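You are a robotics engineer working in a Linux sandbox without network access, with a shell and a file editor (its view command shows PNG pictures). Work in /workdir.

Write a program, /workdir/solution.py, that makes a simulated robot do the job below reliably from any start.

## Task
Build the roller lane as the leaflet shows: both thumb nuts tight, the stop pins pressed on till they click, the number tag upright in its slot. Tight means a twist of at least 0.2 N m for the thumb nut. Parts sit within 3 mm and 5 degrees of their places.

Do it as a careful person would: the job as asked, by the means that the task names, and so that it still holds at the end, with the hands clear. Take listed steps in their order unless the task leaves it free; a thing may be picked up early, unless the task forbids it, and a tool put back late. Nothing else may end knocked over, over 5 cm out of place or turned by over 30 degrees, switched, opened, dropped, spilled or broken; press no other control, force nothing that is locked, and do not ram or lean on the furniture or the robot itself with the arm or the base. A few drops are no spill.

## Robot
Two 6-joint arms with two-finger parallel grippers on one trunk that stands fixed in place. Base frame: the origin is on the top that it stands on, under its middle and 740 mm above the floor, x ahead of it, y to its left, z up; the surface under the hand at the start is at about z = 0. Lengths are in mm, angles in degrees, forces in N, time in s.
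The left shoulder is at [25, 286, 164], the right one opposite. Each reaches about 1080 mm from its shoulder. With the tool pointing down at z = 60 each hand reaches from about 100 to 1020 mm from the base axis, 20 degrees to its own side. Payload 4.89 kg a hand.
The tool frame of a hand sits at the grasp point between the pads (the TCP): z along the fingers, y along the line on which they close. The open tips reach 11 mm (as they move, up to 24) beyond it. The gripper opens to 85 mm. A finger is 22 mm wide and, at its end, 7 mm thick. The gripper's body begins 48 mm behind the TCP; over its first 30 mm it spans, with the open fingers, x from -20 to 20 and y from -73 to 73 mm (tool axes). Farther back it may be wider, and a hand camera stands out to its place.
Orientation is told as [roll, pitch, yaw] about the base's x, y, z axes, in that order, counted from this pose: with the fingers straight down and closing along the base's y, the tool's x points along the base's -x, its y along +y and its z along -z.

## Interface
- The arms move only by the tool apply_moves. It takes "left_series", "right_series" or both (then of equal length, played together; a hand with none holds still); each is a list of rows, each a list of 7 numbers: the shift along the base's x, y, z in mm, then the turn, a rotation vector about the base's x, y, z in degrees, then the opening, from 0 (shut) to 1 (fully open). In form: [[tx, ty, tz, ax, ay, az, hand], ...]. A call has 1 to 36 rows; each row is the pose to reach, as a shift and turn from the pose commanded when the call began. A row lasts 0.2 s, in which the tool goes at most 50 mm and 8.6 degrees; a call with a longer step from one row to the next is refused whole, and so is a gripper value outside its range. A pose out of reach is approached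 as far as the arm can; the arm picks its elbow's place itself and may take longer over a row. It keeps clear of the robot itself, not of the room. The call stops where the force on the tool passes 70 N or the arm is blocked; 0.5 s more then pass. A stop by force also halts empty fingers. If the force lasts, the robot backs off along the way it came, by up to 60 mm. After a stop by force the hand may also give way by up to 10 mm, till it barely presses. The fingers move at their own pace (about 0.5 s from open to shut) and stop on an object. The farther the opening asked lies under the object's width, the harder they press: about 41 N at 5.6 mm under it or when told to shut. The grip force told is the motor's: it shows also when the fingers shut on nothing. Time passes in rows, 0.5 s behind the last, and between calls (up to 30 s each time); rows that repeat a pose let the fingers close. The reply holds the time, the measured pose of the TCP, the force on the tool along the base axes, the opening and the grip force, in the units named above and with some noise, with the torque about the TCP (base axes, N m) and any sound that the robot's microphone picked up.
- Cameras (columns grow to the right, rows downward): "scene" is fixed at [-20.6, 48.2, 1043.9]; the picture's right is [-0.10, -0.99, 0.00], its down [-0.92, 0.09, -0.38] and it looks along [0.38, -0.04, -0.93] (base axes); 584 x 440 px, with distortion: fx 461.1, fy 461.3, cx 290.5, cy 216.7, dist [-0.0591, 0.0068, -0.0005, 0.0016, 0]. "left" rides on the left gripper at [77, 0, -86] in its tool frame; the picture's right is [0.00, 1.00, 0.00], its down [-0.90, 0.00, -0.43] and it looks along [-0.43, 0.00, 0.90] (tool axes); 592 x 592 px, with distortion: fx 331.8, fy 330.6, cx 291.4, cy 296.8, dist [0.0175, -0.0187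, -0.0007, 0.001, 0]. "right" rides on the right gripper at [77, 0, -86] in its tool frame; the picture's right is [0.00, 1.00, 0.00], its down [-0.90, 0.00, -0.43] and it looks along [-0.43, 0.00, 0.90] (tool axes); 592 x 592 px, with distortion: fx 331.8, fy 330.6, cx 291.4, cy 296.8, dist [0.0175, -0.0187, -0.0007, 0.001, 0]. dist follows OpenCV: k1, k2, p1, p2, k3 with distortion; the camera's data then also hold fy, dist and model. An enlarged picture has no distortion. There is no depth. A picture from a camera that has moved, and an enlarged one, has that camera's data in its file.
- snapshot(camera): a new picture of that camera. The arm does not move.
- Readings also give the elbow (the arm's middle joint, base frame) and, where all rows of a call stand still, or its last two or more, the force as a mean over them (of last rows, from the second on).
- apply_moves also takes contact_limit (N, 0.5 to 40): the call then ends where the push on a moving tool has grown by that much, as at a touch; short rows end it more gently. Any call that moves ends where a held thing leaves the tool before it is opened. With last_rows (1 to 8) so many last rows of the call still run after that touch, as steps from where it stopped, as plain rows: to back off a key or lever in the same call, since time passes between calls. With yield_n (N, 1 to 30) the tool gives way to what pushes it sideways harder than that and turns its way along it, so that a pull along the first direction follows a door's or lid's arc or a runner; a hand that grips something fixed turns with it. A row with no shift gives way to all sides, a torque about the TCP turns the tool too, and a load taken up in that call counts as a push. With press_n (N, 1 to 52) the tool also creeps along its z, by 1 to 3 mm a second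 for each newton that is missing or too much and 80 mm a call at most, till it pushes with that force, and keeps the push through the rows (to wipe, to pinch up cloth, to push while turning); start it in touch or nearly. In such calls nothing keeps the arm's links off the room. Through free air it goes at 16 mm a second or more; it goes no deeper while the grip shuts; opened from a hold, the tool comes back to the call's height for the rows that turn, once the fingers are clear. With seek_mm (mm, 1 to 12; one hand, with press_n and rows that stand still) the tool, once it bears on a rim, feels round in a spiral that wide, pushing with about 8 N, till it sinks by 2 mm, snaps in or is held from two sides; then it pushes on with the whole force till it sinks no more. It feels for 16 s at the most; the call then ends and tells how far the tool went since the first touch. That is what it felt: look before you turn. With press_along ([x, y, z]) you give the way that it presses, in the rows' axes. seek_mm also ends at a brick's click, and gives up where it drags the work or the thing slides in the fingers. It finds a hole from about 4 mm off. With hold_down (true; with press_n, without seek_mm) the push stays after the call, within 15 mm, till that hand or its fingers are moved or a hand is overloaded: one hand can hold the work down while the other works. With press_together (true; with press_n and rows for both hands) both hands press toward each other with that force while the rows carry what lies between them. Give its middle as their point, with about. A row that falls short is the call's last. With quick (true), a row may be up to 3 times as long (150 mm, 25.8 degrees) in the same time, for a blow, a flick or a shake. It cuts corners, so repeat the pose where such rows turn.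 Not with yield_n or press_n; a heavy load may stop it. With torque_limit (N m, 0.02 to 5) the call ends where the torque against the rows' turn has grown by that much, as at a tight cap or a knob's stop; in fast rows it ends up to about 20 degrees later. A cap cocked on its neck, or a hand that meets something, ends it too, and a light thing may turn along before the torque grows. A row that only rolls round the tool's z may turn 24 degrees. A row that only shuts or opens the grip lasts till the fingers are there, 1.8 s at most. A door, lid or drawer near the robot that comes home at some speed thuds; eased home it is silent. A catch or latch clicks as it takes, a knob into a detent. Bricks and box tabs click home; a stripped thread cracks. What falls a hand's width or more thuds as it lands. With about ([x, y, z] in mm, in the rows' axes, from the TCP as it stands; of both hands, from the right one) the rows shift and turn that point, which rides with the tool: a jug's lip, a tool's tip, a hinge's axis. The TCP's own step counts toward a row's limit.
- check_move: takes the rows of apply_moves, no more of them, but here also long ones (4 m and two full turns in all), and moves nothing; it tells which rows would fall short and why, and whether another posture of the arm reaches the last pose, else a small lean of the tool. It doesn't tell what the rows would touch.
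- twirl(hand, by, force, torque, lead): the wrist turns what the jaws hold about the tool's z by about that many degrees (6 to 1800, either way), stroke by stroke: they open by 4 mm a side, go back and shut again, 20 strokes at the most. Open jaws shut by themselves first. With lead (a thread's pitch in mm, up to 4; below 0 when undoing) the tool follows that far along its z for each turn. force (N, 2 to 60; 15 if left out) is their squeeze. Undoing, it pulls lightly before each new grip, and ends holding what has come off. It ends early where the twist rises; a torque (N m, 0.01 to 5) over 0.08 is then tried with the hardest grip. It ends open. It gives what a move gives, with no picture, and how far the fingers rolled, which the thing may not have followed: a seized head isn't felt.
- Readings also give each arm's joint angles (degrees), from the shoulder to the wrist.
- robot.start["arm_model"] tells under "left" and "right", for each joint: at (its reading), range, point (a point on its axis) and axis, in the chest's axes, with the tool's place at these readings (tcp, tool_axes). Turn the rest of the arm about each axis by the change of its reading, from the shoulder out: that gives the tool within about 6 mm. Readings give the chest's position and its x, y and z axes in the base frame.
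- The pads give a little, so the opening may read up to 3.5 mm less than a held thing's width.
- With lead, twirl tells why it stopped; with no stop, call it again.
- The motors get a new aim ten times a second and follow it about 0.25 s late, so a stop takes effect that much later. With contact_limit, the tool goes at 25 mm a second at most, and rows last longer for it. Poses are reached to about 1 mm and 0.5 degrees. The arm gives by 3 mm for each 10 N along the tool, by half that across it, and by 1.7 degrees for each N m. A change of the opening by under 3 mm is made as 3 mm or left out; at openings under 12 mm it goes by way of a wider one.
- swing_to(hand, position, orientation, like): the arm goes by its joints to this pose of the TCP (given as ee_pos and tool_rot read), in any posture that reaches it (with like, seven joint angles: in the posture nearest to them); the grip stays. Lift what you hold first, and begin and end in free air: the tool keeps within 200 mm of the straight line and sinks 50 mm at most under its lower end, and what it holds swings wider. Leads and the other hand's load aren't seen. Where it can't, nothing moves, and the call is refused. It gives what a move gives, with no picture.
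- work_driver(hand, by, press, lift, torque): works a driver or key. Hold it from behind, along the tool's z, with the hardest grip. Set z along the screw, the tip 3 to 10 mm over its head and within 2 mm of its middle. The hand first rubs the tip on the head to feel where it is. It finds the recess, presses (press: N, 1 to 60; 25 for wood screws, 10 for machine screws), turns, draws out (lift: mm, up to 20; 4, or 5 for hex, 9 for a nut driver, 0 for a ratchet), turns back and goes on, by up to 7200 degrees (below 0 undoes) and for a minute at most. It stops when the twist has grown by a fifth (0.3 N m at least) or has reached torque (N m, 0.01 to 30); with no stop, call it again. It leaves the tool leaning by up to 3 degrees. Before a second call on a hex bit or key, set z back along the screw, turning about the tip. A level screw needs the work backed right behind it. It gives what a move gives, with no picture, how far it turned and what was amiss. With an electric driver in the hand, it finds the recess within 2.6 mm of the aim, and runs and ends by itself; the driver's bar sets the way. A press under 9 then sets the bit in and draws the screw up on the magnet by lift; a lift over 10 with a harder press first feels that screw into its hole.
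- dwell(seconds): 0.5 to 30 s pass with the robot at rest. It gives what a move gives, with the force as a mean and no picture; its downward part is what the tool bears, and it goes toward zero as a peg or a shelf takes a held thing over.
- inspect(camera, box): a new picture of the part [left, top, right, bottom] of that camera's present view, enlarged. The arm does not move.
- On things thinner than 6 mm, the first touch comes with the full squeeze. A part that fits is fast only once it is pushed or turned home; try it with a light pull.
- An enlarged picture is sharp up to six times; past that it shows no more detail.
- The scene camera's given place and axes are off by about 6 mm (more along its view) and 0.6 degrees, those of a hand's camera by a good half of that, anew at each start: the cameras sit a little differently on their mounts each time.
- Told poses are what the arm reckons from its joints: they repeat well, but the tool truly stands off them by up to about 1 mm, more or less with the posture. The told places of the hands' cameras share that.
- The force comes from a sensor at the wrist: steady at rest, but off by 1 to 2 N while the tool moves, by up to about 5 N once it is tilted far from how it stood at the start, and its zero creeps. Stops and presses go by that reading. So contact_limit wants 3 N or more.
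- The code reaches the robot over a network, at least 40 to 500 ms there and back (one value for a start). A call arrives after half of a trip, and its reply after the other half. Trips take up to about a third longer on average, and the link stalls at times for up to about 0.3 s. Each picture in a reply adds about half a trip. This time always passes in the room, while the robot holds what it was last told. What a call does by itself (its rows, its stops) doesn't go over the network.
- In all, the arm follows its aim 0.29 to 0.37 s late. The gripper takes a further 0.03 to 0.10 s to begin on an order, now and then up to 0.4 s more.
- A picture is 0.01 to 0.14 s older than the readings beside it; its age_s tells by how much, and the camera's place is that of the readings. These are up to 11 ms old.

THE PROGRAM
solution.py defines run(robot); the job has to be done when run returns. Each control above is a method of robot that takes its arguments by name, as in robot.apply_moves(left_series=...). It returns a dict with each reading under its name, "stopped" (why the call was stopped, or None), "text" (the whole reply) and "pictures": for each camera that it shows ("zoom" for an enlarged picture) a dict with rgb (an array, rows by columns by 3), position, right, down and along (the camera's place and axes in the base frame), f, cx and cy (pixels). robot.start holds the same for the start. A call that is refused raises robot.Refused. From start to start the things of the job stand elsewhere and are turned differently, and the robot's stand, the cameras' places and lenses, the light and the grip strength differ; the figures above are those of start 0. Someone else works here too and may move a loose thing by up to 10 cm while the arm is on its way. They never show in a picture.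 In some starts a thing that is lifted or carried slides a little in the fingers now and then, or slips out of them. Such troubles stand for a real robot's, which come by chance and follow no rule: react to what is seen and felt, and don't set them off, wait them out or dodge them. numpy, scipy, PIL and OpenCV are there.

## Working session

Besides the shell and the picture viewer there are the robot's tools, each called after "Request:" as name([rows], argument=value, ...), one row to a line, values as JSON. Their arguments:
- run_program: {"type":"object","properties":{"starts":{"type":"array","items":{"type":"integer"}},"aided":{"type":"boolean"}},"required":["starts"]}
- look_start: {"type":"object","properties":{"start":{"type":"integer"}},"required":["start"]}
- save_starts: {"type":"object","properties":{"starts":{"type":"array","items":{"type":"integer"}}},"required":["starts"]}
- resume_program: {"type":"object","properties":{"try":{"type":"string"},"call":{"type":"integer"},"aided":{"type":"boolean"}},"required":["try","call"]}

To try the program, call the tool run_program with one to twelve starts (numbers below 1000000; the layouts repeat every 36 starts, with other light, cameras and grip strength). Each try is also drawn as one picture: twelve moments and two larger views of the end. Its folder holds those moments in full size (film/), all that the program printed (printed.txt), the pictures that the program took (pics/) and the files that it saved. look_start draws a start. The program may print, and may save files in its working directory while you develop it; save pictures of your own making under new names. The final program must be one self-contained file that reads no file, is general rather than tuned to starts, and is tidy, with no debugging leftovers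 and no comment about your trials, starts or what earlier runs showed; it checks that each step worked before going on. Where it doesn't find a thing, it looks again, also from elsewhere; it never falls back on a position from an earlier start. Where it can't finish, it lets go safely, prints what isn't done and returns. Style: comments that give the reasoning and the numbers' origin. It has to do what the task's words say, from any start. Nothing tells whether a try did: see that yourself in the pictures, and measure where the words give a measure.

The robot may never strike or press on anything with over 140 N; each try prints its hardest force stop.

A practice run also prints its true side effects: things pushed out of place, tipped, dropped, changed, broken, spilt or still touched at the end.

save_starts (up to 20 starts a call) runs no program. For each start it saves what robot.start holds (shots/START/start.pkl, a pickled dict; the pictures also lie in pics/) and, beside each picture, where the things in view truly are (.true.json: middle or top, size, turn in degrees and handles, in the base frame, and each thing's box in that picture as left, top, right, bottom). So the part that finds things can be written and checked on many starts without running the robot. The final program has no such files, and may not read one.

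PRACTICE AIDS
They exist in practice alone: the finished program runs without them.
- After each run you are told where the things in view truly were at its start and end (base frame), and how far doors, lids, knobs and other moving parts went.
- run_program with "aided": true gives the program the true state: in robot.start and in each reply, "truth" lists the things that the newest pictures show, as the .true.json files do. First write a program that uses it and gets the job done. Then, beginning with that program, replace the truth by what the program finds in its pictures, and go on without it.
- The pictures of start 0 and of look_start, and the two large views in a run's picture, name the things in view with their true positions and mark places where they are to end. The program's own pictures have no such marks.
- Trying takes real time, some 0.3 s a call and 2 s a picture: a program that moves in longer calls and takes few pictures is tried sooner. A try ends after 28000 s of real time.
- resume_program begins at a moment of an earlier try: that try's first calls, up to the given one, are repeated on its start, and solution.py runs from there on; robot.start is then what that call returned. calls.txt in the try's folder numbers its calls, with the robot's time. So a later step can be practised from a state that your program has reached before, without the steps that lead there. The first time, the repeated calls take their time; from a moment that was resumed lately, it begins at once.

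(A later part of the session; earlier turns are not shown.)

```bash
cd /workdir && ls -la . src dev && cat src/a_geom.py src/b_parts.py
```

```text
.:
total 88
drwxr-xr-x  9 agent agent  4096 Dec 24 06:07 .
drwxr-xr-x 22 root  root   4096 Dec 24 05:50 ..
drwxr-xr-x  2 agent agent  4096 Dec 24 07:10 dev
drwxr-xr-x  2 agent agent  4096 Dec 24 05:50 pics
drwxr-xr-x 26 agent agent  4096 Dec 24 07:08 runs
drwxr-xr-x 38 agent agent  4096 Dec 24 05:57 shots
-rw-r--r--  1 agent agent 50735 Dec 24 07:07 solution.py
drwxr-xr-x  2 agent agent  4096 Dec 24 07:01 src
drwxr-xr-x  3 agent agent  4096 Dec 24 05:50 start0
drwxr-xr-x  2 agent agent  4096 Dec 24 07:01 tmp

dev:
total 116
drwxr-xr-x 2 agent agent 4096 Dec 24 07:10 .
drwxr-xr-x 9 agent agent 4096 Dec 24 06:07 ..
-rw-r--r-- 1 agent agent 2362 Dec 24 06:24 an4.py
-rw-r--r-- 1 agent agent 2351 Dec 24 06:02 base0.py
-rw-r--r-- 1 agent agent 1794 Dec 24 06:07 dims.pkl
-rw-r--r-- 1 agent agent 1007 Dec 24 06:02 e1.py
-rw-r--r-- 1 agent agent 2011 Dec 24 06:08 e2.py
-rw-r--r-- 1 agent agent 1294 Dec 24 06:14 e3.py
-rw-r--r-- 1 agent agent 2166 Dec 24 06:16 e4.py
-rw-r--r-- 1 agent agent  957 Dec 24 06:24 e5.py
-rw-r--r-- 1 agent agent 1236 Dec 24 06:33 e6.py
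-rw-r--r-- 1 agent agent  951 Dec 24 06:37 e7.py
-rw-r--r-- 1 agent agent 2163 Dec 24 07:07 e8.py
-rw-r--r-- 1 agent agent 3989 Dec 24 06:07 fitdims.py
-rw-r--r-- 1 agent agent 2004 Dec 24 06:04 geo.py
-rw-r--r-- 1 agent agent 2066 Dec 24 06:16 kin0.py
-rw-r--r-- 1 agent agent 2849 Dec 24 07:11 lib.py
-rw-r--r-- 1 agent agent  896 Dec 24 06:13 meas.py
-rw-r--r-- 1 agent agent  894 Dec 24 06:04 mont.py
-rw-r--r-- 1 agent agent  881 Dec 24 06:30 t0.py
-rw-r--r-- 1 agent agent  644 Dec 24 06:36 t1.py
-rw-r--r-- 1 agent agent  268 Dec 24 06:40 t2.py
-rw-r--r-- 1 agent agent 2090 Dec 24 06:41 t3.py
-rw-r--r-- 1 agent agent  196 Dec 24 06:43 t4.py
-rw-r--r-- 1 agent agent 1666 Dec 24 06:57 t5.py
-rw-r--r-- 1 agent agent 1229 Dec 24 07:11 t6.py
-rw-r--r-- 1 agent agent 2371 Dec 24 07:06 t7.py
-rw-r--r-- 1 agent agent  808 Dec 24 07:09 t8.py
-rw-r--r-- 1 agent agent 1989 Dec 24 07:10 t9.py

src:
total 72
drwxr-xr-x 2 agent agent  4096 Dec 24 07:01 .
drwxr-xr-x 9 agent agent  4096 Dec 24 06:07 ..
-rw-r--r-- 1 agent agent  6973 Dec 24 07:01 a_geom.py
-rw-r--r-- 1 agent agent  6640 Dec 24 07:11 b_parts.py
-rw-r--r-- 1 agent agent 13573 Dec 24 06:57 c_view.py
-rw-r--r-- 1 agent agent  9648 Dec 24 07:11 d_arm.py
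-rw-r--r-- 1 agent agent  8435 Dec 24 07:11 f_room.py
-rw-r--r-- 1 agent agent  5088 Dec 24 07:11 g_plan.py
import itertools
from dataclasses import dataclass

import cv2
import numpy as np
from scipy.spatial.transform import Rotation

# ----------------------------------------------------------------------------------------------
# Poses. A pose is a 4 x 4 matrix; lengths are in mm and angles in degrees throughout.
# ----------------------------------------------------------------------------------------------

EX, EY, EZ = np.eye(3)


def rot(vector):
    return Rotation.from_rotvec(np.radians(vector)).as_matrix()


def rotvec(matrix):
    return np.degrees(Rotation.from_matrix(matrix[:3, :3]).as_rotvec())


def pose(place=(0, 0, 0), axes=None):
    T = np.eye(4)
    T[:3, 3] = place
    if axes is not None:
        T[:3, :3] = axes
    return T


def shift(x=0.0, y=0.0, z=0.0):
    return pose((x, y, z))


def turn(x=0.0, y=0.0, z=0.0):
    return pose(axes=rot((x, y, z)))


def flat(x, y, z, yaw):
    return pose((x, y, z), rot((0, 0, yaw)))


def nudge(six):
    """A small motion given as three shifts and a rotation vector."""
    return pose(six[:3], rot(six[3:6]))


def inv(T):
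    return pose(-T[:3, :3].T @ T[:3, 3], T[:3, :3].T)


def apply(T, points):
    return np.asarray(points, float) @ T[:3, :3].T + T[:3, 3]


def norm(v):
    return np.linalg.norm(v, axis=-1)


def unit(v):
    return v / np.maximum(norm(v), 1e-9)[..., None]


def yaw_of(T):
    return np.degrees(np.arctan2(T[1, 0], T[0, 0]))


def wrap(angle, period=360.0):
    return (angle + period / 2) % period - period / 2


def angle_between(a, b):
    return np.degrees(np.arccos(np.clip(np.dot(unit(a), unit(b)), -1, 1)))


def gap(A, B):
    """How far two poses are apart: (mm, degrees)."""
    return norm(A[:3, 3] - B[:3, 3]), norm(rotvec(inv(A) @ B))


# ----------------------------------------------------------------------------------------------
# Shapes: the edges that a camera can see, and the solids that hide them or are in the way.
# ----------------------------------------------------------------------------------------------

class Shape:
    def __init__(self, spacing):
        self.spacing = spacing
        self.points = np.zeros((0, 3))
        self.tangents = np.zeros((0, 3))
        self.boxes = []  # (low corner, high corner)
        self.drums = []  # (axis number, middle, half length, radius)
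        self.tubes = []  # drums whose two outlines are used as edges
        self.low, self.high = np.full(3, np.inf), np.full(3, -np.inf)  # a box around all solids

    def _add(self, points, tangents):
        self.points = np.vstack([self.points, points])
        self.tangents = np.vstack([self.tangents, np.broadcast_to(tangents, points.shape)])

    def _enclose(self, low, high):
        self.low, self.high = np.minimum(self.low, low), np.maximum(self.high, high)

    def _fractions(self, length):
        count = max(2, round(length / self.spacing))
        return (np.arange(count)[:, None] + 0.5) / count

    def line(self, a, b):
        a, b = np.array(a, float), np.array(b, float)
        self._add(a + (b - a) * self._fractions(norm(b - a)), unit(b - a))

    def outline(self, corners):
        for a, b in zip(corners, corners[1:] + corners[:1]):
            self.line(a, b)

    def rectangle(self, x0, x1, y0, y1, z):
        self.outline([(x0, y0, z), (x1, y0, z), (x1, y1, z), (x0, y1, z)])

    def ring(self, middle, radius, axis=2, count=16):
        a = np.linspace(0, 2 * np.pi, count, endpoint=False)[:, None]
        u, v = np.eye(3)[(axis + 1) % 3], np.eye(3)[(axis + 2) % 3]
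        self._add(np.array(middle) + radius * (np.cos(a) * u + np.sin(a) * v),
                  np.cos(a) * v - np.sin(a) * u)

    def box(self, x0, x1, y0, y1, z0, z1, edges=False):
        self.boxes.append((np.minimum((x0, y0, z0), (x1, y1, z1)).astype(float),
                           np.maximum((x0, y0, z0), (x1, y1, z1)).astype(float)))
        self._enclose(*self.boxes[-1])
        if edges:
            self.rectangle(x0, x1, y0, y1, z0)
            self.rectangle(x0, x1, y0, y1, z1)
            for x, y in itertools.product((x0, x1), (y0, y1)):
                self.line((x, y, z0), (x, y, z1))

    def drum(self, middle, length, radius, axis=2, outlines=True):
        self.drums.append((axis, np.array(middle, float), length / 2, radius))
        half = np.where(np.arange(3) == axis, length / 2, radius)
        self._enclose(middle - half, middle + half)
        if outlines:
            self.tubes.append(self.drums[-1])

    def edges(self, eye):
        """Points and tangents of all edges, with the outlines of round bodies as seen from eye."""
        points, tangents = [self.points], [self.tangents]
        for axis, middle, half, radius in self.tubes:
            along = np.eye(3)[axis]
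            out = (eye - middle) * (1 - along)
            if norm(out) > 2 * radius:
                c = radius / norm(out)
                steps = (self._fractions(2 * half) * 2 - 1) * half * along
                for side in (-1, 1):
                    rim = c * unit(out) + side * np.sqrt(1 - c * c) * np.cross(along, unit(out))
                    points.append(middle + radius * rim + steps)
                    tangents.append(np.broadcast_to(along, steps.shape))
        return np.vstack(points), np.vstack(tangents)

    def hides(self, points, eye, grow):
        """Which points a solid, grown by so much, hides from eye (all in this shape's axes)."""
        ray = eye - points
        ray = np.where(np.abs(ray) < 1e-9, 1e-9, ray)
        hidden = np.zeros(len(points), bool)
        for low, high in self.boxes:
            a, b = (low - grow - points) / ray, (high + grow - points) / ray
            enter, leave = np.minimum(a, b).max(1), np.maximum(a, b).min(1)
            hidden |= np.maximum(enter, 0) < np.minimum(leave, 1)
        for axis, middle, half, radius in self.drums:
            p = points - middle
            a, b = (-half - grow - p[:, axis]) / ray[:, axis], (half + grow - p[:, axis]) / ray[:, axis]
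            enter, leave = np.maximum(np.minimum(a, b), 0), np.minimum(np.maximum(a, b), 1)
            across = 1 - np.eye(3)[axis]
            p, r = p * across, ray * across
            nearest = np.clip(-(p * r).sum(1) / (r * r).sum(1), enter, leave)
            hidden |= (enter < leave) & (norm(p + nearest[:, None] * r) < radius + grow)
        return hidden

    def distance(self, points):
        """Distance of each point from the nearest solid; below zero inside one."""
        best = np.full(len(points), np.inf)
        for low, high in self.boxes:
            d = np.maximum(low - points, points - high)
            best = np.minimum(best, norm(np.maximum(d, 0)) + np.minimum(d.max(1), 0))
        for axis, middle, half, radius in self.drums:
            p = points - middle
            d = np.c_[np.abs(p[:, axis]) - half, norm(p * (1 - np.eye(3)[axis])) - radius]
            best = np.minimum(best, norm(np.maximum(d, 0)) + np.minimum(d.max(1), 0))
        return best

# ----------------------------------------------------------------------------------------------
# The kit, as measured in close pictures. A part's own axes: z up as it sits in the lane, the
# fingers close along x, and y is its long side. The frame's: origin on the table midway between
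# the studs, x from the deck toward the open end.
# ----------------------------------------------------------------------------------------------

NOTCHES = (-115, -69, -23, 23, 69, 115)
TRAY_SLOTS = (-105, -63, -21, 21, 63, 105)
SIDES = (-1, 1)


def frame_shape():
    s = Shape(7)
    for g in SIDES:
        ends = [-140] + [x + e for x in NOTCHES for e in (-5.4, 5.4)] + [150]
        for a, b in zip(ends[::2], ends[1::2]):
            s.rectangle(a, b, g * 57, g * 71, 40)
        s.box(-140, 150, g * 57, g * 71, 0, 40)
        s.line((-140, g * 57, 7), (150, g * 57, 7))
        s.line((-205, g * 71, 0), (150, g * 71, 0))
        for x, y, top, radius, tip in ((-92, 64, 49, 2.5, 1.3), (92, 64, 49, 2.5, 1.3),
                                       (0, 64, 66, 3, 2), (-158, 26, 56, 3, 1.8)):
            s.ring((x, g * y, top), tip, count=6)
            s.drum((x, g * y, (top + 30) / 2), top - 30, radius, outlines=False)
        s.line((g * 21, -29, 13), (g * 21, 29, 13))
        s.line((-194 + g * 4.5, -20, 30), (-194 + g * 4.5, 20, 30))
        s.box(g * 18, g * 21, -29, 29, 7, 13)
        s.line((150, g * 71, 0), (150, g * 71, 40))
        s.line((-205, g * 71, 0), (-205, g * 71, 30))
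    s.rectangle(-205, -140, -71, 71, 30)
    s.line((150, -57, 7), (150, 57, 7))
    s.line((-205, -71, 0), (-205, 71, 0))
    s.box(-205, -140, -71, 71, 0, 30)
    s.box(-140, 150, -57, 57, 0, 7)
    return s


def reader_shape():
    s = Shape(3)
    s.box(-17, 17, -25, 25, 0, 15, edges=True)
    for x, y in ((12, 20), (8.5, 16.5), (5, 13)):  # the printed coil
        s.rectangle(-x, x, -y, y, 15)
    return s


def roller_shape():
    s = Shape(4)
    s.drum((0, 0, 0), 106, 11, axis=1)
    s.drum((0, 0, 0), 110, 9, axis=1, outlines=False)
    for g in SIDES:
        s.drum((0, g * 62, 0), 14, 3, axis=1)
        s.ring((0, g * 55, 0), 9, axis=1)
        s.ring((0, g * 69, 0), 2.8, axis=1, count=8)
    return s


def holed_bar_shape(width, length, height, holes):
    s = Shape(length / 30)
    s.box(-width / 2, width / 2, -length / 2, length / 2, 0, height, edges=True)
    for y, radius in holes:
        s.ring((0, y, height), radius)
    return s


def tag_shape():
    s = Shape(3)
    s.box(-2, 2, -20, 20, 0, 36, edges=True)
    return s


def nut_shape():
    s = Shape(3)
    s.drum((0, 0, 8.5), 17, 12.6)
    s.ring((0, 0, 0), 12.6, count=36)
    s.ring((0, 0, 17), 11.9, count=36)
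    s.ring((0, 0, 17), 3.2)
    return s


def pin_shape():
    s = Shape(2)
    s.drum((0, 0, 9.5), 19, 8)
    s.drum((0, 0, 20.5), 3, 4.5, outlines=False)
    s.ring((0, 0, 0), 8, count=24)
    s.ring((0, 0, 19), 8, count=24)
    s.ring((0, 0, 22), 4.5)
    return s


def tray_shape():
    s = Shape(8)
    for g in SIDES:
        s.box(-125, 125, g * 58, g * 71, 0, 28, edges=True)
    s.box(-125, 125, -58, 58, 0, 6)
    return s


def tag_holder_shape():
    s = Shape(4)
    for g in SIDES:
        s.box(g * 2.5, g * 30, -20, 20, 0, 20, edges=True)
    return s


FRAME, TRAY, TAG_HOLDER = frame_shape(), tray_shape(), tag_holder_shape()


class Kind:
    """A kind of thing.

    colour, size: its look from above, at the height `level` over the table.
    tips, floor: in own axes, where the fingertips belong, and how low their corners may come.
    slack: how much wider than the thing the fingers open.
    others: second-best grips, each as (turned by, shifted along it by, raised by).
    entry: how far above its place it first meets the lane."""

    def __init__(self, name, shape, colour, size, level, tips=0, floor=0, slack=14, others=(), entry=0):
        self.name, self.shape, self.colour, self.size, self.level = name, shape, colour, size, level
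        self.tips, self.floor, self.slack, self.others, self.entry = tips, floor, slack, others, entry
        self.rest = -shape.low[2]  # its origin's height when it lies on the table
        self.round = size[0] == size[1]
        self.turns = np.arange(0, 360, 15 if self.round else 180)  # after these it is the same thing


class Thing:
    def __init__(self, kind, at=None):
        self.kind, self.shape, self.at = kind, kind.shape, at
        self.placed = False
        self.carrier = None  # the tray or holder that it sits in

    def covers(self, points, grow=0.0):
        """Whether points lie over the thing's footprint, grown by so much."""
        low, high = self.shape.low[:2] - grow, self.shape.high[:2] + grow
        local = apply(inv(self.at), points)[..., :2]
        return ((local > low) & (local < high)).all(-1)


LANE = Kind("frame", FRAME, "solid", (355, 142), 20)
ROLLER_TRAY = Kind("roller tray", TRAY, "solid", (250, 142), 20)
HOLDER = Kind("tag holder", TAG_HOLDER, "black", (60, 40), 12)
# The reader is taken above the pocket's rim, and a roller with the fingers in the 20 mm gaps beside it.
READER = Kind("tag reader", reader_shape(), "orange", (34, 50), 10, tips=7, floor=7, others=[(90, 0, 0)], entry=6)
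BRAKE = Kind("brake roller", roller_shape(), "black", (22, 110), 11, tips=-5.5, floor=-10, slack=7, entry=8)
ROLLER = Kind("lane roller", BRAKE.shape, "white", (22, 110), 11, tips=-5.5, floor=-10, slack=7, entry=8)
RAIL = Kind("guide rail", holed_bar_shape(14, 260, 14, ((-92, 3.3), (0, 3.7), (92, 3.3))), "blue", (14, 260), 9,
            tips=3.5, floor=3, slack=10, others=[(0, 0, 4), (0, 46, 0), (0, -46, 0), (0, 46, 4), (0, -46, 4)], entry=26)
NUT = Kind("thumb nut", nut_shape(), "black", (26, 26), 10, tips=5, floor=3, entry=12)
BAR = Kind("stop bar", holed_bar_shape(22, 100, 12, ((-26, 3.7), (26, 3.7))), "red", (22, 100), 8,
           tips=3, floor=2.5, slack=9, others=[(0, 36, 0), (0, -36, 0)], entry=26)
PIN = Kind("stop pin", pin_shape(), "yellow", (16, 16), 12, tips=6, floor=3, entry=14)
TAG = Kind("number tag", tag_shape(), "white", (4, 40), 20, tips=22, floor=17, entry=14)

# The leaflet's steps in order: what goes where, in the frame's axes. The brake roller takes the
# second notch from the stop end.
STEPS = ([(READER, shift(0, 0, 7)), (BRAKE, shift(NOTCHES[1], 0, 35))]
         + [(ROLLER, shift(x, 0, 35)) for x in NOTCHES if x != NOTCHES[1]]
         + [(RAIL, flat(0, g * 64, 40, 90)) for g in SIDES]
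         + [(NUT, shift(0, g * 64, 54)) for g in SIDES]
         + [(BAR, shift(-158, 0, 30))]
         + [(PIN, shift(-158, g * 26, 42)) for g in SIDES]
         + [(TAG, shift(-194, 0, 16))])
```

```bash
cd /workdir && cat src/c_view.py src/d_arm.py
```

```text
# ----------------------------------------------------------------------------------------------
# Pictures, and fitting a shape's edges to them.
# ----------------------------------------------------------------------------------------------

EDGE = 0.12  # slope of a just usable edge, about three times that of the cameras' grain


class View:
    """One picture. `told` is the camera's pose as the robot tells it, `at` the corrected one."""

    def __init__(self, picture, mount_error=np.eye(4), blockers=(), mat=None):
        self.rgb = np.ascontiguousarray(picture["rgb"])
        axes = np.array([picture["right"], picture["down"], picture["along"]], float).T
        self.told = pose(picture["position"], Rotation.from_matrix(axes).as_matrix())
        self.at = self.told @ mount_error
        self.focal = np.array([picture["f"], picture.get("fy", picture["f"])], float)
        self.middle = np.array([picture["cx"], picture["cy"]], float)
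        self.dist = np.array(picture.get("dist", np.zeros(5)), float)
        self.size = np.array(self.rgb.shape[1::-1])
        self.blockers = list(blockers)  # (shape, pose) of things that may stand in front
        self.mat = mat  # the mat's colour in this camera
        self._slopes, self._colours, self._clear = {}, None, None

    @property
    def eye(self):
        return self.at[:3, 3]

    def lens(self, q):
        """Pixels of points given in the camera's axes."""
        depth = np.maximum(q[..., 2], 1e-3)
        x, y = np.clip(q[..., 0] / depth, -1.6, 1.6), np.clip(q[..., 1] / depth, -1.6, 1.6)
        k1, k2, p1, p2, k3 = self.dist
        r = x * x + y * y
        g = 1 + r * (k1 + r * (k2 + r * k3))
        return np.stack([x * g + 2 * p1 * x * y + p2 * (r + 2 * x * x),
                         y * g + p1 * (r + 2 * y * y) + 2 * p2 * x * y], -1) * self.focal + self.middle

    def project(self, points):
        return self.lens(apply(inv(self.at), points))

    def rays(self, pixels):
        K = np.array([[self.focal[0], 0, self.middle[0]], [0, self.focal[1], self.middle[1]], [0, 0, 1]])
        xy = cv2.undistortPoints(np.asarray(pixels, float).reshape(-1, 1, 2), K, self.dist).reshape(-1, 2)
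        return np.c_[xy, np.ones(len(xy))] @ self.at[:3, :3].T

    def on_level(self, pixels, z):
        rays = self.rays(pixels)
        return self.eye + rays * ((z - self.eye[2]) / np.minimum(rays[:, 2], -1e-3))[:, None]

    def shows(self, points, border=4):
        """Which points lie in the picture with no known thing in front of them."""
        q = apply(inv(self.at), points)
        pixels = self.lens(q)
        seen = (q[:, 2] > 30) & (pixels > border).all(1) & (pixels < self.size - 1 - border).all(1)
        for shape, T in self.blockers:
            back = inv(T)
            seen[seen] = ~shape.hides(apply(back, points[seen]), apply(back, self.eye), 0.5)
        return seen

    def slopes(self, blur):
        """Colour slopes along the columns and rows. The root evens out dark and bright edges."""
        if blur not in self._slopes:
            soft = cv2.GaussianBlur(np.sqrt(self.rgb.astype(np.float32)), (0, 0), blur)
            scale = blur / 8  # a step then gives the same slope at any blur
            self._slopes[blur] = (cv2.Sobel(soft, -1, 1, 0, scale=scale), cv2.Sobel(soft, -1, 0, 1, scale=scale))
        return self._slopes[blur]

    def edge_strength(self, pixels, normals, blur):
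        """How strong an edge across the normals is at these pixels (rows by columns by 2)."""
        at = pixels.astype(np.float32)
        gx, gy = (cv2.remap(g, at[..., 0], at[..., 1], cv2.INTER_LINEAR) for g in self.slopes(blur))
        nx, ny = normals[..., :1], normals[..., 1:]
        return np.maximum(norm(gx * nx + gy * ny) - norm(gx * ny - gy * nx), 0)

    def visible_edges(self, shape, T):
        """The shape's edge points in sight (own axes), their pixels and the edges' normals there."""
        eye = apply(inv(T), self.eye)
        points, tangents = shape.edges(eye)
        keep = self.shows(apply(T, points))
        keep[keep] = ~shape.hides(points[keep], eye, -0.2)
        keep &= norm(np.cross(tangents, unit(eye - points))) > 0.25  # not seen end on
        points, tangents = points[keep], tangents[keep]
        pixels = self.project(apply(T, points))
        along = unit(self.project(apply(T, points + 0.1 * tangents)) - pixels)
        return points, pixels, along[:, ::-1] * (1, -1)

    def match(self, shape, T, reach):
        """For each visible edge point, the best edge in the picture within reach (mm) across it."""
        points, pixels, normals = self.visible_edges(shape, T)
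        if len(points) == 0:
            return points, pixels, normals, np.zeros(0), np.ones(0)
        per_mm = self.focal[0] / apply(inv(self.at) @ T, points)[:, 2]
        span = np.maximum(reach * per_mm, 1.5)
        steps = np.arange(-np.ceil(span.max()) - 1, np.ceil(span.max()) + 2)
        blur = 1.0 if span.mean() < 10 else 1.6
        strength = self.edge_strength(pixels[:, None] + steps[:, None] * normals[:, None], normals[:, None], blur)
        left, mid, right = strength[:, :-2], strength[:, 1:-1], strength[:, 2:]
        off = np.abs(steps[1:-1]) / span[:, None]
        merit = np.where((mid >= left) & (mid > right) & (off <= 1), mid / (mid + EDGE) * (1 - 0.6 * off), 0)
        rows, best = np.arange(len(points)), merit.argmax(1)
        a, b, c = left[rows, best], mid[rows, best], right[rows, best]
        peak = steps[1:-1][best] + np.clip(0.5 * (a - c) / np.minimum(a - 2 * b + c, -1e-6), -0.5, 0.5)
        weight = np.where(merit[rows, best] > 0, b * b / (b * b + EDGE * EDGE), 0)
        return points, pixels + peak[:, None] * normals, normals, weight, per_mm

    def misses(self, match, T):
        """How far (mm) the matched edges lie from those of the shape at pose T."""
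        points, pixels, normals, _, per_mm = match
        return ((self.project(apply(T, points)) - pixels) * normals).sum(1) / per_mm

    def colours(self):
        """For each colour of the kit, how well each pixel fits it, from 0 to 1.

        Logarithms less those of the mat cancel the light and the camera's cast. In `green` the mat
        then lies at 0, greys near -0.14, blue at -0.33, red at -0.45 and yellow at 0.3; in `red`
        greys lie at 0.3, orange at 0.7 and red at 1.1."""
        if self._colours is None:
            r, g, b = cv2.split(log_colours(self.rgb) - self.mat)
            green, red = g - 0.3 * r - 0.7 * b, r - g
            mat = ramp(abs(green - 0.01), 0.11, 0.07) * ramp(red, 0.24, 0.16) * ramp(abs(g + 0.2), 0.6, 0.5)
            grey = (1 - mat) * ramp(green, 0.1, 0.05) * ramp(red, 0.6, 0.5)
            self._colours = {
                "mat": mat, "solid": 1 - mat,
                "black": grey * ramp(g, -0.05, -0.25) * ramp(b, 0.1, -0.1),
                "white": grey * ramp(g, -0.05, 0.2) * ramp(green, -0.32, -0.26),
                "yellow": ramp(green, 0.07, 0.15) * ramp(red, 0.05, 0.15),
                "orange": ramp(red, 0.42, 0.55) * ramp(green, -0.34, -0.26) * ramp(green, 0.14, 0.06),
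                "red": ramp(red, 0.5, 0.7) * ramp(green, -0.2, -0.3),
                "blue": ramp(green, -0.2, -0.27) * ramp(red, 0.5, 0.35) * ramp(b, -0.3, -0.1)}
        return self._colours

    def lookup(self, colours, points):
        """These colours' shares at points (rows by columns by 3), and whether the robot lets them be seen."""
        if self._clear is None:
            pixels = np.stack(np.meshgrid(*(np.arange(2.0, n, 4) for n in self.size)), -1)
            clear = self.shows(self.on_level(pixels.reshape(-1, 2), 0), 0).reshape(pixels.shape[:2])
            self._clear = cv2.resize(cv2.erode(clear.astype(np.float32), None), tuple(self.size))
        # Pixels vary smoothly over a plane, so those of every fourth point are enough.
        at = self.project(points[::4, ::4]).astype(np.float32)
        at = cv2.warpAffine(at, np.diag([4.0, 4.0, 0])[:2], points.shape[1::-1], borderMode=cv2.BORDER_REPLICATE)
        seen = cv2.remap(self._clear, at, None, cv2.INTER_LINEAR)
        return np.array([cv2.remap(self.colours()[c], at, None, cv2.INTER_LINEAR) * seen for c in colours] + [seen])


def ramp(x, zero, one):
    return np.clip((x - zero) / (one - zero), 0, 1)


def log_colours(rgb):
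    return np.log(cv2.GaussianBlur(rgb.astype(np.float32), (0, 0), 0.8) + 5)


def mat_colour(views):
    """The mat is the greenest third of what these overviews show above the fingers."""
    pixels = np.vstack([log_colours(v.rgb)[:v.size[1] // 2:4, ::4].reshape(-1, 3) for v in views])
    green = pixels @ (-0.3, 1, -0.7)
    return np.median(pixels[green > np.percentile(green, 70)], 0)


def search(views, shape, T, spans, steps):
    """The pose, on a grid of small motions from T, at which the shape's edges are strongest."""
    grid = np.array(list(itertools.product(*(np.arange(-s, s + 1e-6, d) for s, d in zip(spans, steps)))))
    turns = Rotation.from_rotvec(np.radians(grid[:, 3:])).as_matrix()
    score, count = np.zeros(len(grid)), 1
    for view in views:
        points, _, normals = view.visible_edges(shape, T)
        every = len(points) // 200 + 1
        points, normals = points[::every], normals[::every]
        if len(points):
            moved = apply(T, np.einsum("nij,kj->nki", turns, points) + grid[:, None, :3])
            blur = np.clip(round(0.6 * steps[0] * view.focal[0] / norm(view.eye - T[:3, 3])), 1, 4)
            strength = view.edge_strength(view.project(moved), normals[None], blur)
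            score += (strength / (strength + 2 * EDGE)).sum(1)
            count += len(points)
    # Of two poses that fit about as well, the nearer one wins.
    score *= (1 - 0.1 * (np.abs(grid) / np.maximum(spans, 1e-6)).max(1)) / count
    return T @ nudge(grid[score.argmax()]), score.max()


def settle(misses, weights, guess, spread, scale):
    """Robust least squares for values that are expected within their spread of zero."""
    spread = np.array(spread, float)
    for _ in range(3):
        miss = misses(guess)
        slopes = np.array([(misses(guess + 0.01 * e) - miss) / 0.01 if s else 0 * miss
                           for e, s in zip(np.eye(len(guess)), spread)]).T * spread
        # Edge errors come in runs, so all points together count as 20 that are good to 0.25 mm.
        w = weights / (1 + (miss / scale) ** 2) * 20 / 0.25 ** 2 / max(weights.sum(), 20)
        normal = slopes.T @ (w[:, None] * slopes) + np.eye(len(guess))
        guess = guess - spread * np.linalg.solve(normal, slopes.T @ (w * miss) + guess / np.maximum(spread, 1e-9))
    return guess


def fit(views, shape, T, spread, reaches=(3, 2, 1.2, 0.8)):
    """The pose near T that puts the shape's edges on those in the pictures, and the share that fit."""
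    six = np.zeros(6)
    for reach in reaches:
        matches = [view.match(shape, T @ nudge(six), reach) for view in views]
        weights = np.concatenate([m[3] for m in matches])

        def misses(six):
            return np.concatenate([view.misses(m, T @ nudge(six)) for view, m in zip(views, matches)])

        if len(weights) < 12:
            return T, 0.0
        six = settle(misses, weights, six, spread, reach / 3)
    allowed = np.maximum(0.5, 0.8 / np.concatenate([m[4] for m in matches]))
    return T @ nudge(six), float(np.mean(weights * (np.abs(misses(six)) < allowed)))


def spot(views, colour, size, level, near, radius, taken=(), on_mat=True):
    """Patches of this colour and size, seen from above: (score, x, y, yaw), the best first.

    A patch scores by its colour inside, times the mat (or any other colour) in a band around it.
    Its middle may not lie on one of the taken things."""
    cell = max(2.0, round(np.sqrt(min(size)) / 2))
    half = np.array(size) / 2
    reach = norm(half) + 18
    xs = np.arange(max(near[0] - radius, -40) - reach, min(near[0] + radius, 720) + reach, cell)
    ys = np.arange(near[1] - radius - reach, near[1] + radius + reach, cell)
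    points = np.stack(np.meshgrid(xs, ys, [level], indexing="ij"), -1)[:, :, 0]
    inner, mat, seen = sum(view.lookup((colour, "mat"), points) for view in views)
    inner, outer, seen = (m / np.maximum(seen, 1) for m in (inner, mat if on_mat else seen - inner, seen))
    steps = np.arange(-round(reach / cell), round(reach / cell) + 1) * cell
    offsets = np.stack(np.meshgrid(steps, steps, indexing="ij"), -1)
    best, best_yaw = np.zeros(seen.shape), np.zeros(seen.shape)
    for yaw in [0] if size[0] == size[1] else np.arange(0, 180, min(10, 900 / max(size))):
        local = offsets @ rot((0, 0, yaw))[:2, :2]
        out = norm(local) - half[0] if size[0] == size[1] else (np.abs(local) - half).max(-1)
        score = 1.0
        for image, zone in ((inner, out < 0), (outer, (out > 4) & (out < 14))):
            kernel = zone.astype(np.float32) / zone.sum()
            # What no view shows counts neither way, as long as it is a small part.
            score = score * cv2.filter2D(image, -1, kernel) / np.maximum(cv2.filter2D(seen, -1, kernel), 0.7)
        best_yaw[score > best] = yaw
        best = np.maximum(best, score)
    best[norm(points[..., :2] - near[:2]) > radius] = 0
    while best.max() > 0.1:
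        i, j = np.unravel_index(best.argmax(), best.shape)
        if not any(thing.covers(points[i, j]) for thing in taken):
            yield best[i, j], xs[i], ys[j], best_yaw[i, j]
        local = (points[..., :2] - (xs[i], ys[j])) @ rot((0, 0, best_yaw[i, j]))[:2, :2]
        best[(np.abs(local) < half + min(*half, 15)).all(-1)] = 0
# ----------------------------------------------------------------------------------------------
# The arms: kinematics, the room that they take up, and moves.
# ----------------------------------------------------------------------------------------------

DOWN = np.diag([-1.0, 1.0, -1.0])  # the tool's axes at roll = pitch = yaw = 0
WIDEST = 85.0

# From robot.start["arm_model"]: upper arm, forearm, the wrist's two offsets, wrist to TCP. The
# joint ranges are the told ones less a few degrees; the fifth joint's is kept off the wrist's
# singular ends, and the elbow's off the stretched arm.
UPPER, FORE, ASIDE, AHEAD, HAND = 425.0, 392.0, 134.0, 100.0, 242.0
JOINT_LOW = np.array([-167, -92, 14, -63, 20, -171])
JOINT_HIGH = np.array([167, 109, 161, 200, 160, 171])
FOLDED = np.array([-10.0, 70, 60, 90])  # joints 2 to 5 with the hand drawn in, 540 mm up
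FARTHEST_BACK = -165  # the first joint of a parked arm

# The camera post between the arms, as rods (two ends and a radius): its foot and its pole. The
# bracket on it counts as a thing in the room, since the robot doesn't keep clear of it by itself.
POST = [((0, 0, 0), (0, 0, 30), 42), ((0, 0, 70), (-165, 0, 780), 15), ((-165, 0, 780), (-165, 0, 1100), 15)]
BRACKET = Shape(1)
BRACKET.box(-125, 71, -33, 33, 84, 110)


def tip_depth(opening):
    """How far the fingertips reach beyond the TCP: they swing on links 57 mm long."""
    return 24 - (57 - np.sqrt(57 ** 2 - (opening / 2 - 6) ** 2))


def hand_balls(opening):
    """Balls (x, y, z, radius, in tool axes) that cover the fingers, the gripper and its camera."""
    w, tip = opening / 2, tip_depth(opening)
    balls = [(0, 0, z, 40) for z in (-125, -165, -205, -245)]
    balls += [(0, 0, -70, 23), (-42, 0, -102, 24), (48, 0, -108, 18), (82, 0, -100, 25)]
    for g in SIDES:
        balls += [(x, g * (w + 3.5), tip - z, 3.5) for x in (-7.5, 0, 7.5) for z in (3.5, 12, 24)]
        balls += [(x, g * (w + 8), tip - z, 6) for x in (-5, 5) for z in (13, 24, 35)]
        balls += [(0, g * (w + 19), tip - 52, 15), (0, g * 28, -72, 23), (0, g * (47 + w / 6), -75, 19)]
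    return np.array(balls, float)


def hand_shape(opening):
    """The gripper as boxes in tool axes, for what it hides from its own camera."""
    w, tip = opening / 2, tip_depth(opening)
    s = Shape(1)
    s.box(-30, 30, -42, 42, -150, -50)
    for g in SIDES:
        s.box(-11, 11, g * w, g * (w + 7), tip - 38, tip)
        s.box(-12, 12, g * (w + 6), g * (w + 15), tip - 45, tip - 5)
        s.box(-19, 19, g * min(w, 8), g * (w + 16), -60, tip - 41)
        s.box(-15, 15, g * (w + 5), g * (w + 34), tip - 62, tip - 37)
        s.box(-15, 15, g * 30, g * 75, -95, tip - 50)
    return s


def rod_shape(a, b, radius):
    """A rod as a shape and its pose, a little thicker than it is."""
    a, b = np.ravel(a).astype(float), np.ravel(b).astype(float)
    s = Shape(1)
    s.drum((0, 0, 0), norm(b - a) + 1.5 * radius, radius + 8, outlines=False)
    return s, pose((a + b) / 2, Rotation.align_vectors([b - a], [EZ])[0].as_matrix())


def rod_distance(points, a, b):
    """Distance of points from the line piece a to b."""
    along = b - a
    t = np.clip(((points - a) * along).sum(-1) / (along * along).sum(-1), 0, 1)
    return norm(points - a - t[..., None] * along)


def straight(A, B, step=40.0, swing=7.5):
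    """Poses on the straight way from A to B, within what a row may do (50 mm, 8.6 degrees)."""
    mm, degrees = gap(A, B)
    count = int(max(1, np.ceil(mm / step), np.ceil(degrees / swing)))
    whole = rotvec(B[:3, :3] @ A[:3, :3].T)
    return [pose(A[:3, 3] + (B[:3, 3] - A[:3, 3]) * k / count, rot(whole * k / count) @ A[:3, :3])
            for k in range(1, count + 1)]


def raised(T, height):
    return shift(z=height) @ T


class Arm:
    def __init__(self, robot, name):
        self.robot, self.name = robot, name
        self.side = -1 if name == "left" else 1
        self.shoulder = np.array(robot.start["arm_model"][name]["point"][0]) + robot.start["chest position"]
        self.read(robot.start)
        self.aim = self.at  # the pose last commanded, from which rows count
        self.asked = min(self.opening, WIDEST)
        self.camera = inv(self.at) @ View(robot.start["pictures"][name]).told
        self.mount_error = np.eye(4)
        self.calibrated = False
        self.parked = np.r_[-20, FOLDED, 0]  # until the room is known

    def read(self, reply):
        def value(key):
            return np.array(reply[f"{self.name}_{key}"], float)

        self.at = pose(value("ee_pos"), Rotation.from_euler("xyz", value("tool_rot"), degrees=True).as_matrix() @ DOWN)
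        self.q = np.delete(value("joint angles"), 2)  # the third reading is no joint
        self.force, self.torque = value("wrist_force"), value("ft_torque")
        self.opening = float(value("opening"))
        self.stopped, self.text = reply.get("stopped"), reply.get("text", "")

    def links(self, q):
        """For rows of joint angles: the tool poses, and the links as rods from the base outward."""
        q1, q2, q3, q4, q5, q6 = np.radians(np.atleast_2d(q)).T[..., None]
        out = np.cos(self.side * q1) * EX + np.sin(self.side * q1) * EY
        aside = self.side * np.cross(EZ, out)

        def leaning(angle):
            return np.sin(angle) * out + np.cos(angle) * EZ

        shoulder = self.shoulder + 0 * out
        elbow = shoulder + UPPER * leaning(q2)
        wrist = elbow + FORE * leaning(q2 + q3)
        ahead = leaning(q2 + q3 - q4 + np.pi / 2)
        flange = wrist + ASIDE * aside + AHEAD * ahead
        z = leaning(q2 + q3 - q4 + np.pi) * np.sin(q5) + aside * np.cos(q5)
        x = -ahead * np.cos(q6) - self.side * np.cross(z, ahead) * np.sin(q6)
        tools = np.tile(np.eye(4), (len(z), 1, 1))
        tools[:, :3] = np.stack([x, np.cross(z, x), z, flange + HAND * z], -1)
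        rods = [(shoulder * (1, 1, 0), shoulder + 20 * EZ, 60),
                (shoulder + 38 * aside, shoulder + 158 * aside, 60),
                (shoulder + 138 * aside, elbow + 138 * aside, 50),
                (elbow + 27 * aside, elbow + 147 * aside, 55),
                (elbow + 7 * aside, wrist + 7 * aside, 38),
                (wrist - 13 * aside, wrist + 127 * aside, 40),
                (flange - 110 * ahead, flange + 10 * ahead, 40)]
        return tools, rods

    def joints(self, tools):
        """Joint angles (elbow up) for tool poses; rows of NaN where the arm can't take them."""
        tools = np.reshape(tools, (-1, 4, 4))
        x, z = tools[:, :3, 0], tools[:, :3, 2]
        d = tools[:, :3, 3] - HAND * z - self.shoulder
        with np.errstate(invalid="ignore"):
            bearing = np.arctan2(d[:, 1], d[:, 0]) - self.side * np.arcsin(ASIDE / norm(d[:, :2]))
            out = np.cos(bearing)[:, None] * EX + np.sin(bearing)[:, None] * EY
            lean = np.arctan2(-(z * out).sum(1), -z[:, 2])
            ahead = np.cos(lean)[:, None] * out - np.sin(lean)[:, None] * EZ
            far, high = ((d - AHEAD * ahead) * out).sum(1), (d - AHEAD * ahead)[:, 2]
            q3 = np.arccos((far ** 2 + high ** 2 - UPPER ** 2 - FORE ** 2) / (2 * UPPER * FORE))
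            q2 = np.arctan2(far, high) - np.arctan2(FORE * np.sin(q3), UPPER + FORE * np.cos(q3))
            q5 = np.arccos(self.side * (z * np.cross(EZ, out)).sum(1))
            q6 = np.arctan2(-self.side * (z * np.cross(ahead, x)).sum(1), -(ahead * x).sum(1))
            q = np.degrees(np.c_[self.side * bearing, q2, q3, q2 + q3 - lean, q5, q6])
            q[:, 0] = wrap(q[:, 0])
            q[~((q > JOINT_LOW) & (q < JOINT_HIGH)).all(1)] = np.nan
        return q

    def send(self, poses, opening=None, **limits):
        """One call through these poses. True if the tool got to the last one unhindered."""
        if opening is not None:
            self.asked = float(np.clip(opening, 0, WIDEST))
        rows = [[*map(float, T[:3, 3] - self.aim[:3, 3]), *map(float, rotvec(T[:3, :3] @ self.aim[:3, :3].T)),
                 self.asked / WIDEST] for T in poses]
        self.read(self.robot.apply_moves(**{self.name + "_series": rows}, **limits))
        mm, degrees = gap(self.at, poses[-1])
        arrived = not self.stopped and mm < 4 and degrees < 2
        # After a stop or a row that fell short, the robot counts on from where the tool is.
        self.aim = poses[-1] if arrived else self.at
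        return arrived

    def follow(self, poses, opening=None, **limits):
        # 20 rows turn by less than half a turn, so that a rotation vector still tells the way.
        return all(self.send(poses[k:k + 20], opening, **limits) for k in range(0, len(poses), 20))

    def go(self, T, opening=None, step=40.0, **limits):
        return self.follow(straight(self.aim, T, step) + [T], opening, **limits)

    def swing(self, postures):
        """Through these joint postures, as rows that are each as long as a row may be."""
        fine = self.links(sweep([self.q] + list(postures), 0.5))[0]
        rows = [self.aim]
        for T, following in zip(fine, fine[1:]):
            mm, degrees = gap(rows[-1], following)
            if mm > 42 or degrees > 7.5:
                rows.append(T)
        return self.follow(rows[1:] + [fine[-1]] * 2)

    def grip(self, opening):
        self.send([self.aim], opening)
        self.send([self.aim] * 2)


def sweep(postures, step):
    """Joint angles on the way through these postures, at most step degrees apart."""
    legs = [np.linspace(a, b, int(np.abs(b - a).max() / step) + 2) for a, b in zip(postures, postures[1:])]
    return np.vstack(legs)


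def tool_axes(yaw, pitch=0.0):
    return rot((0, 0, yaw)) @ rot((0, pitch, 0)) @ DOWN
```

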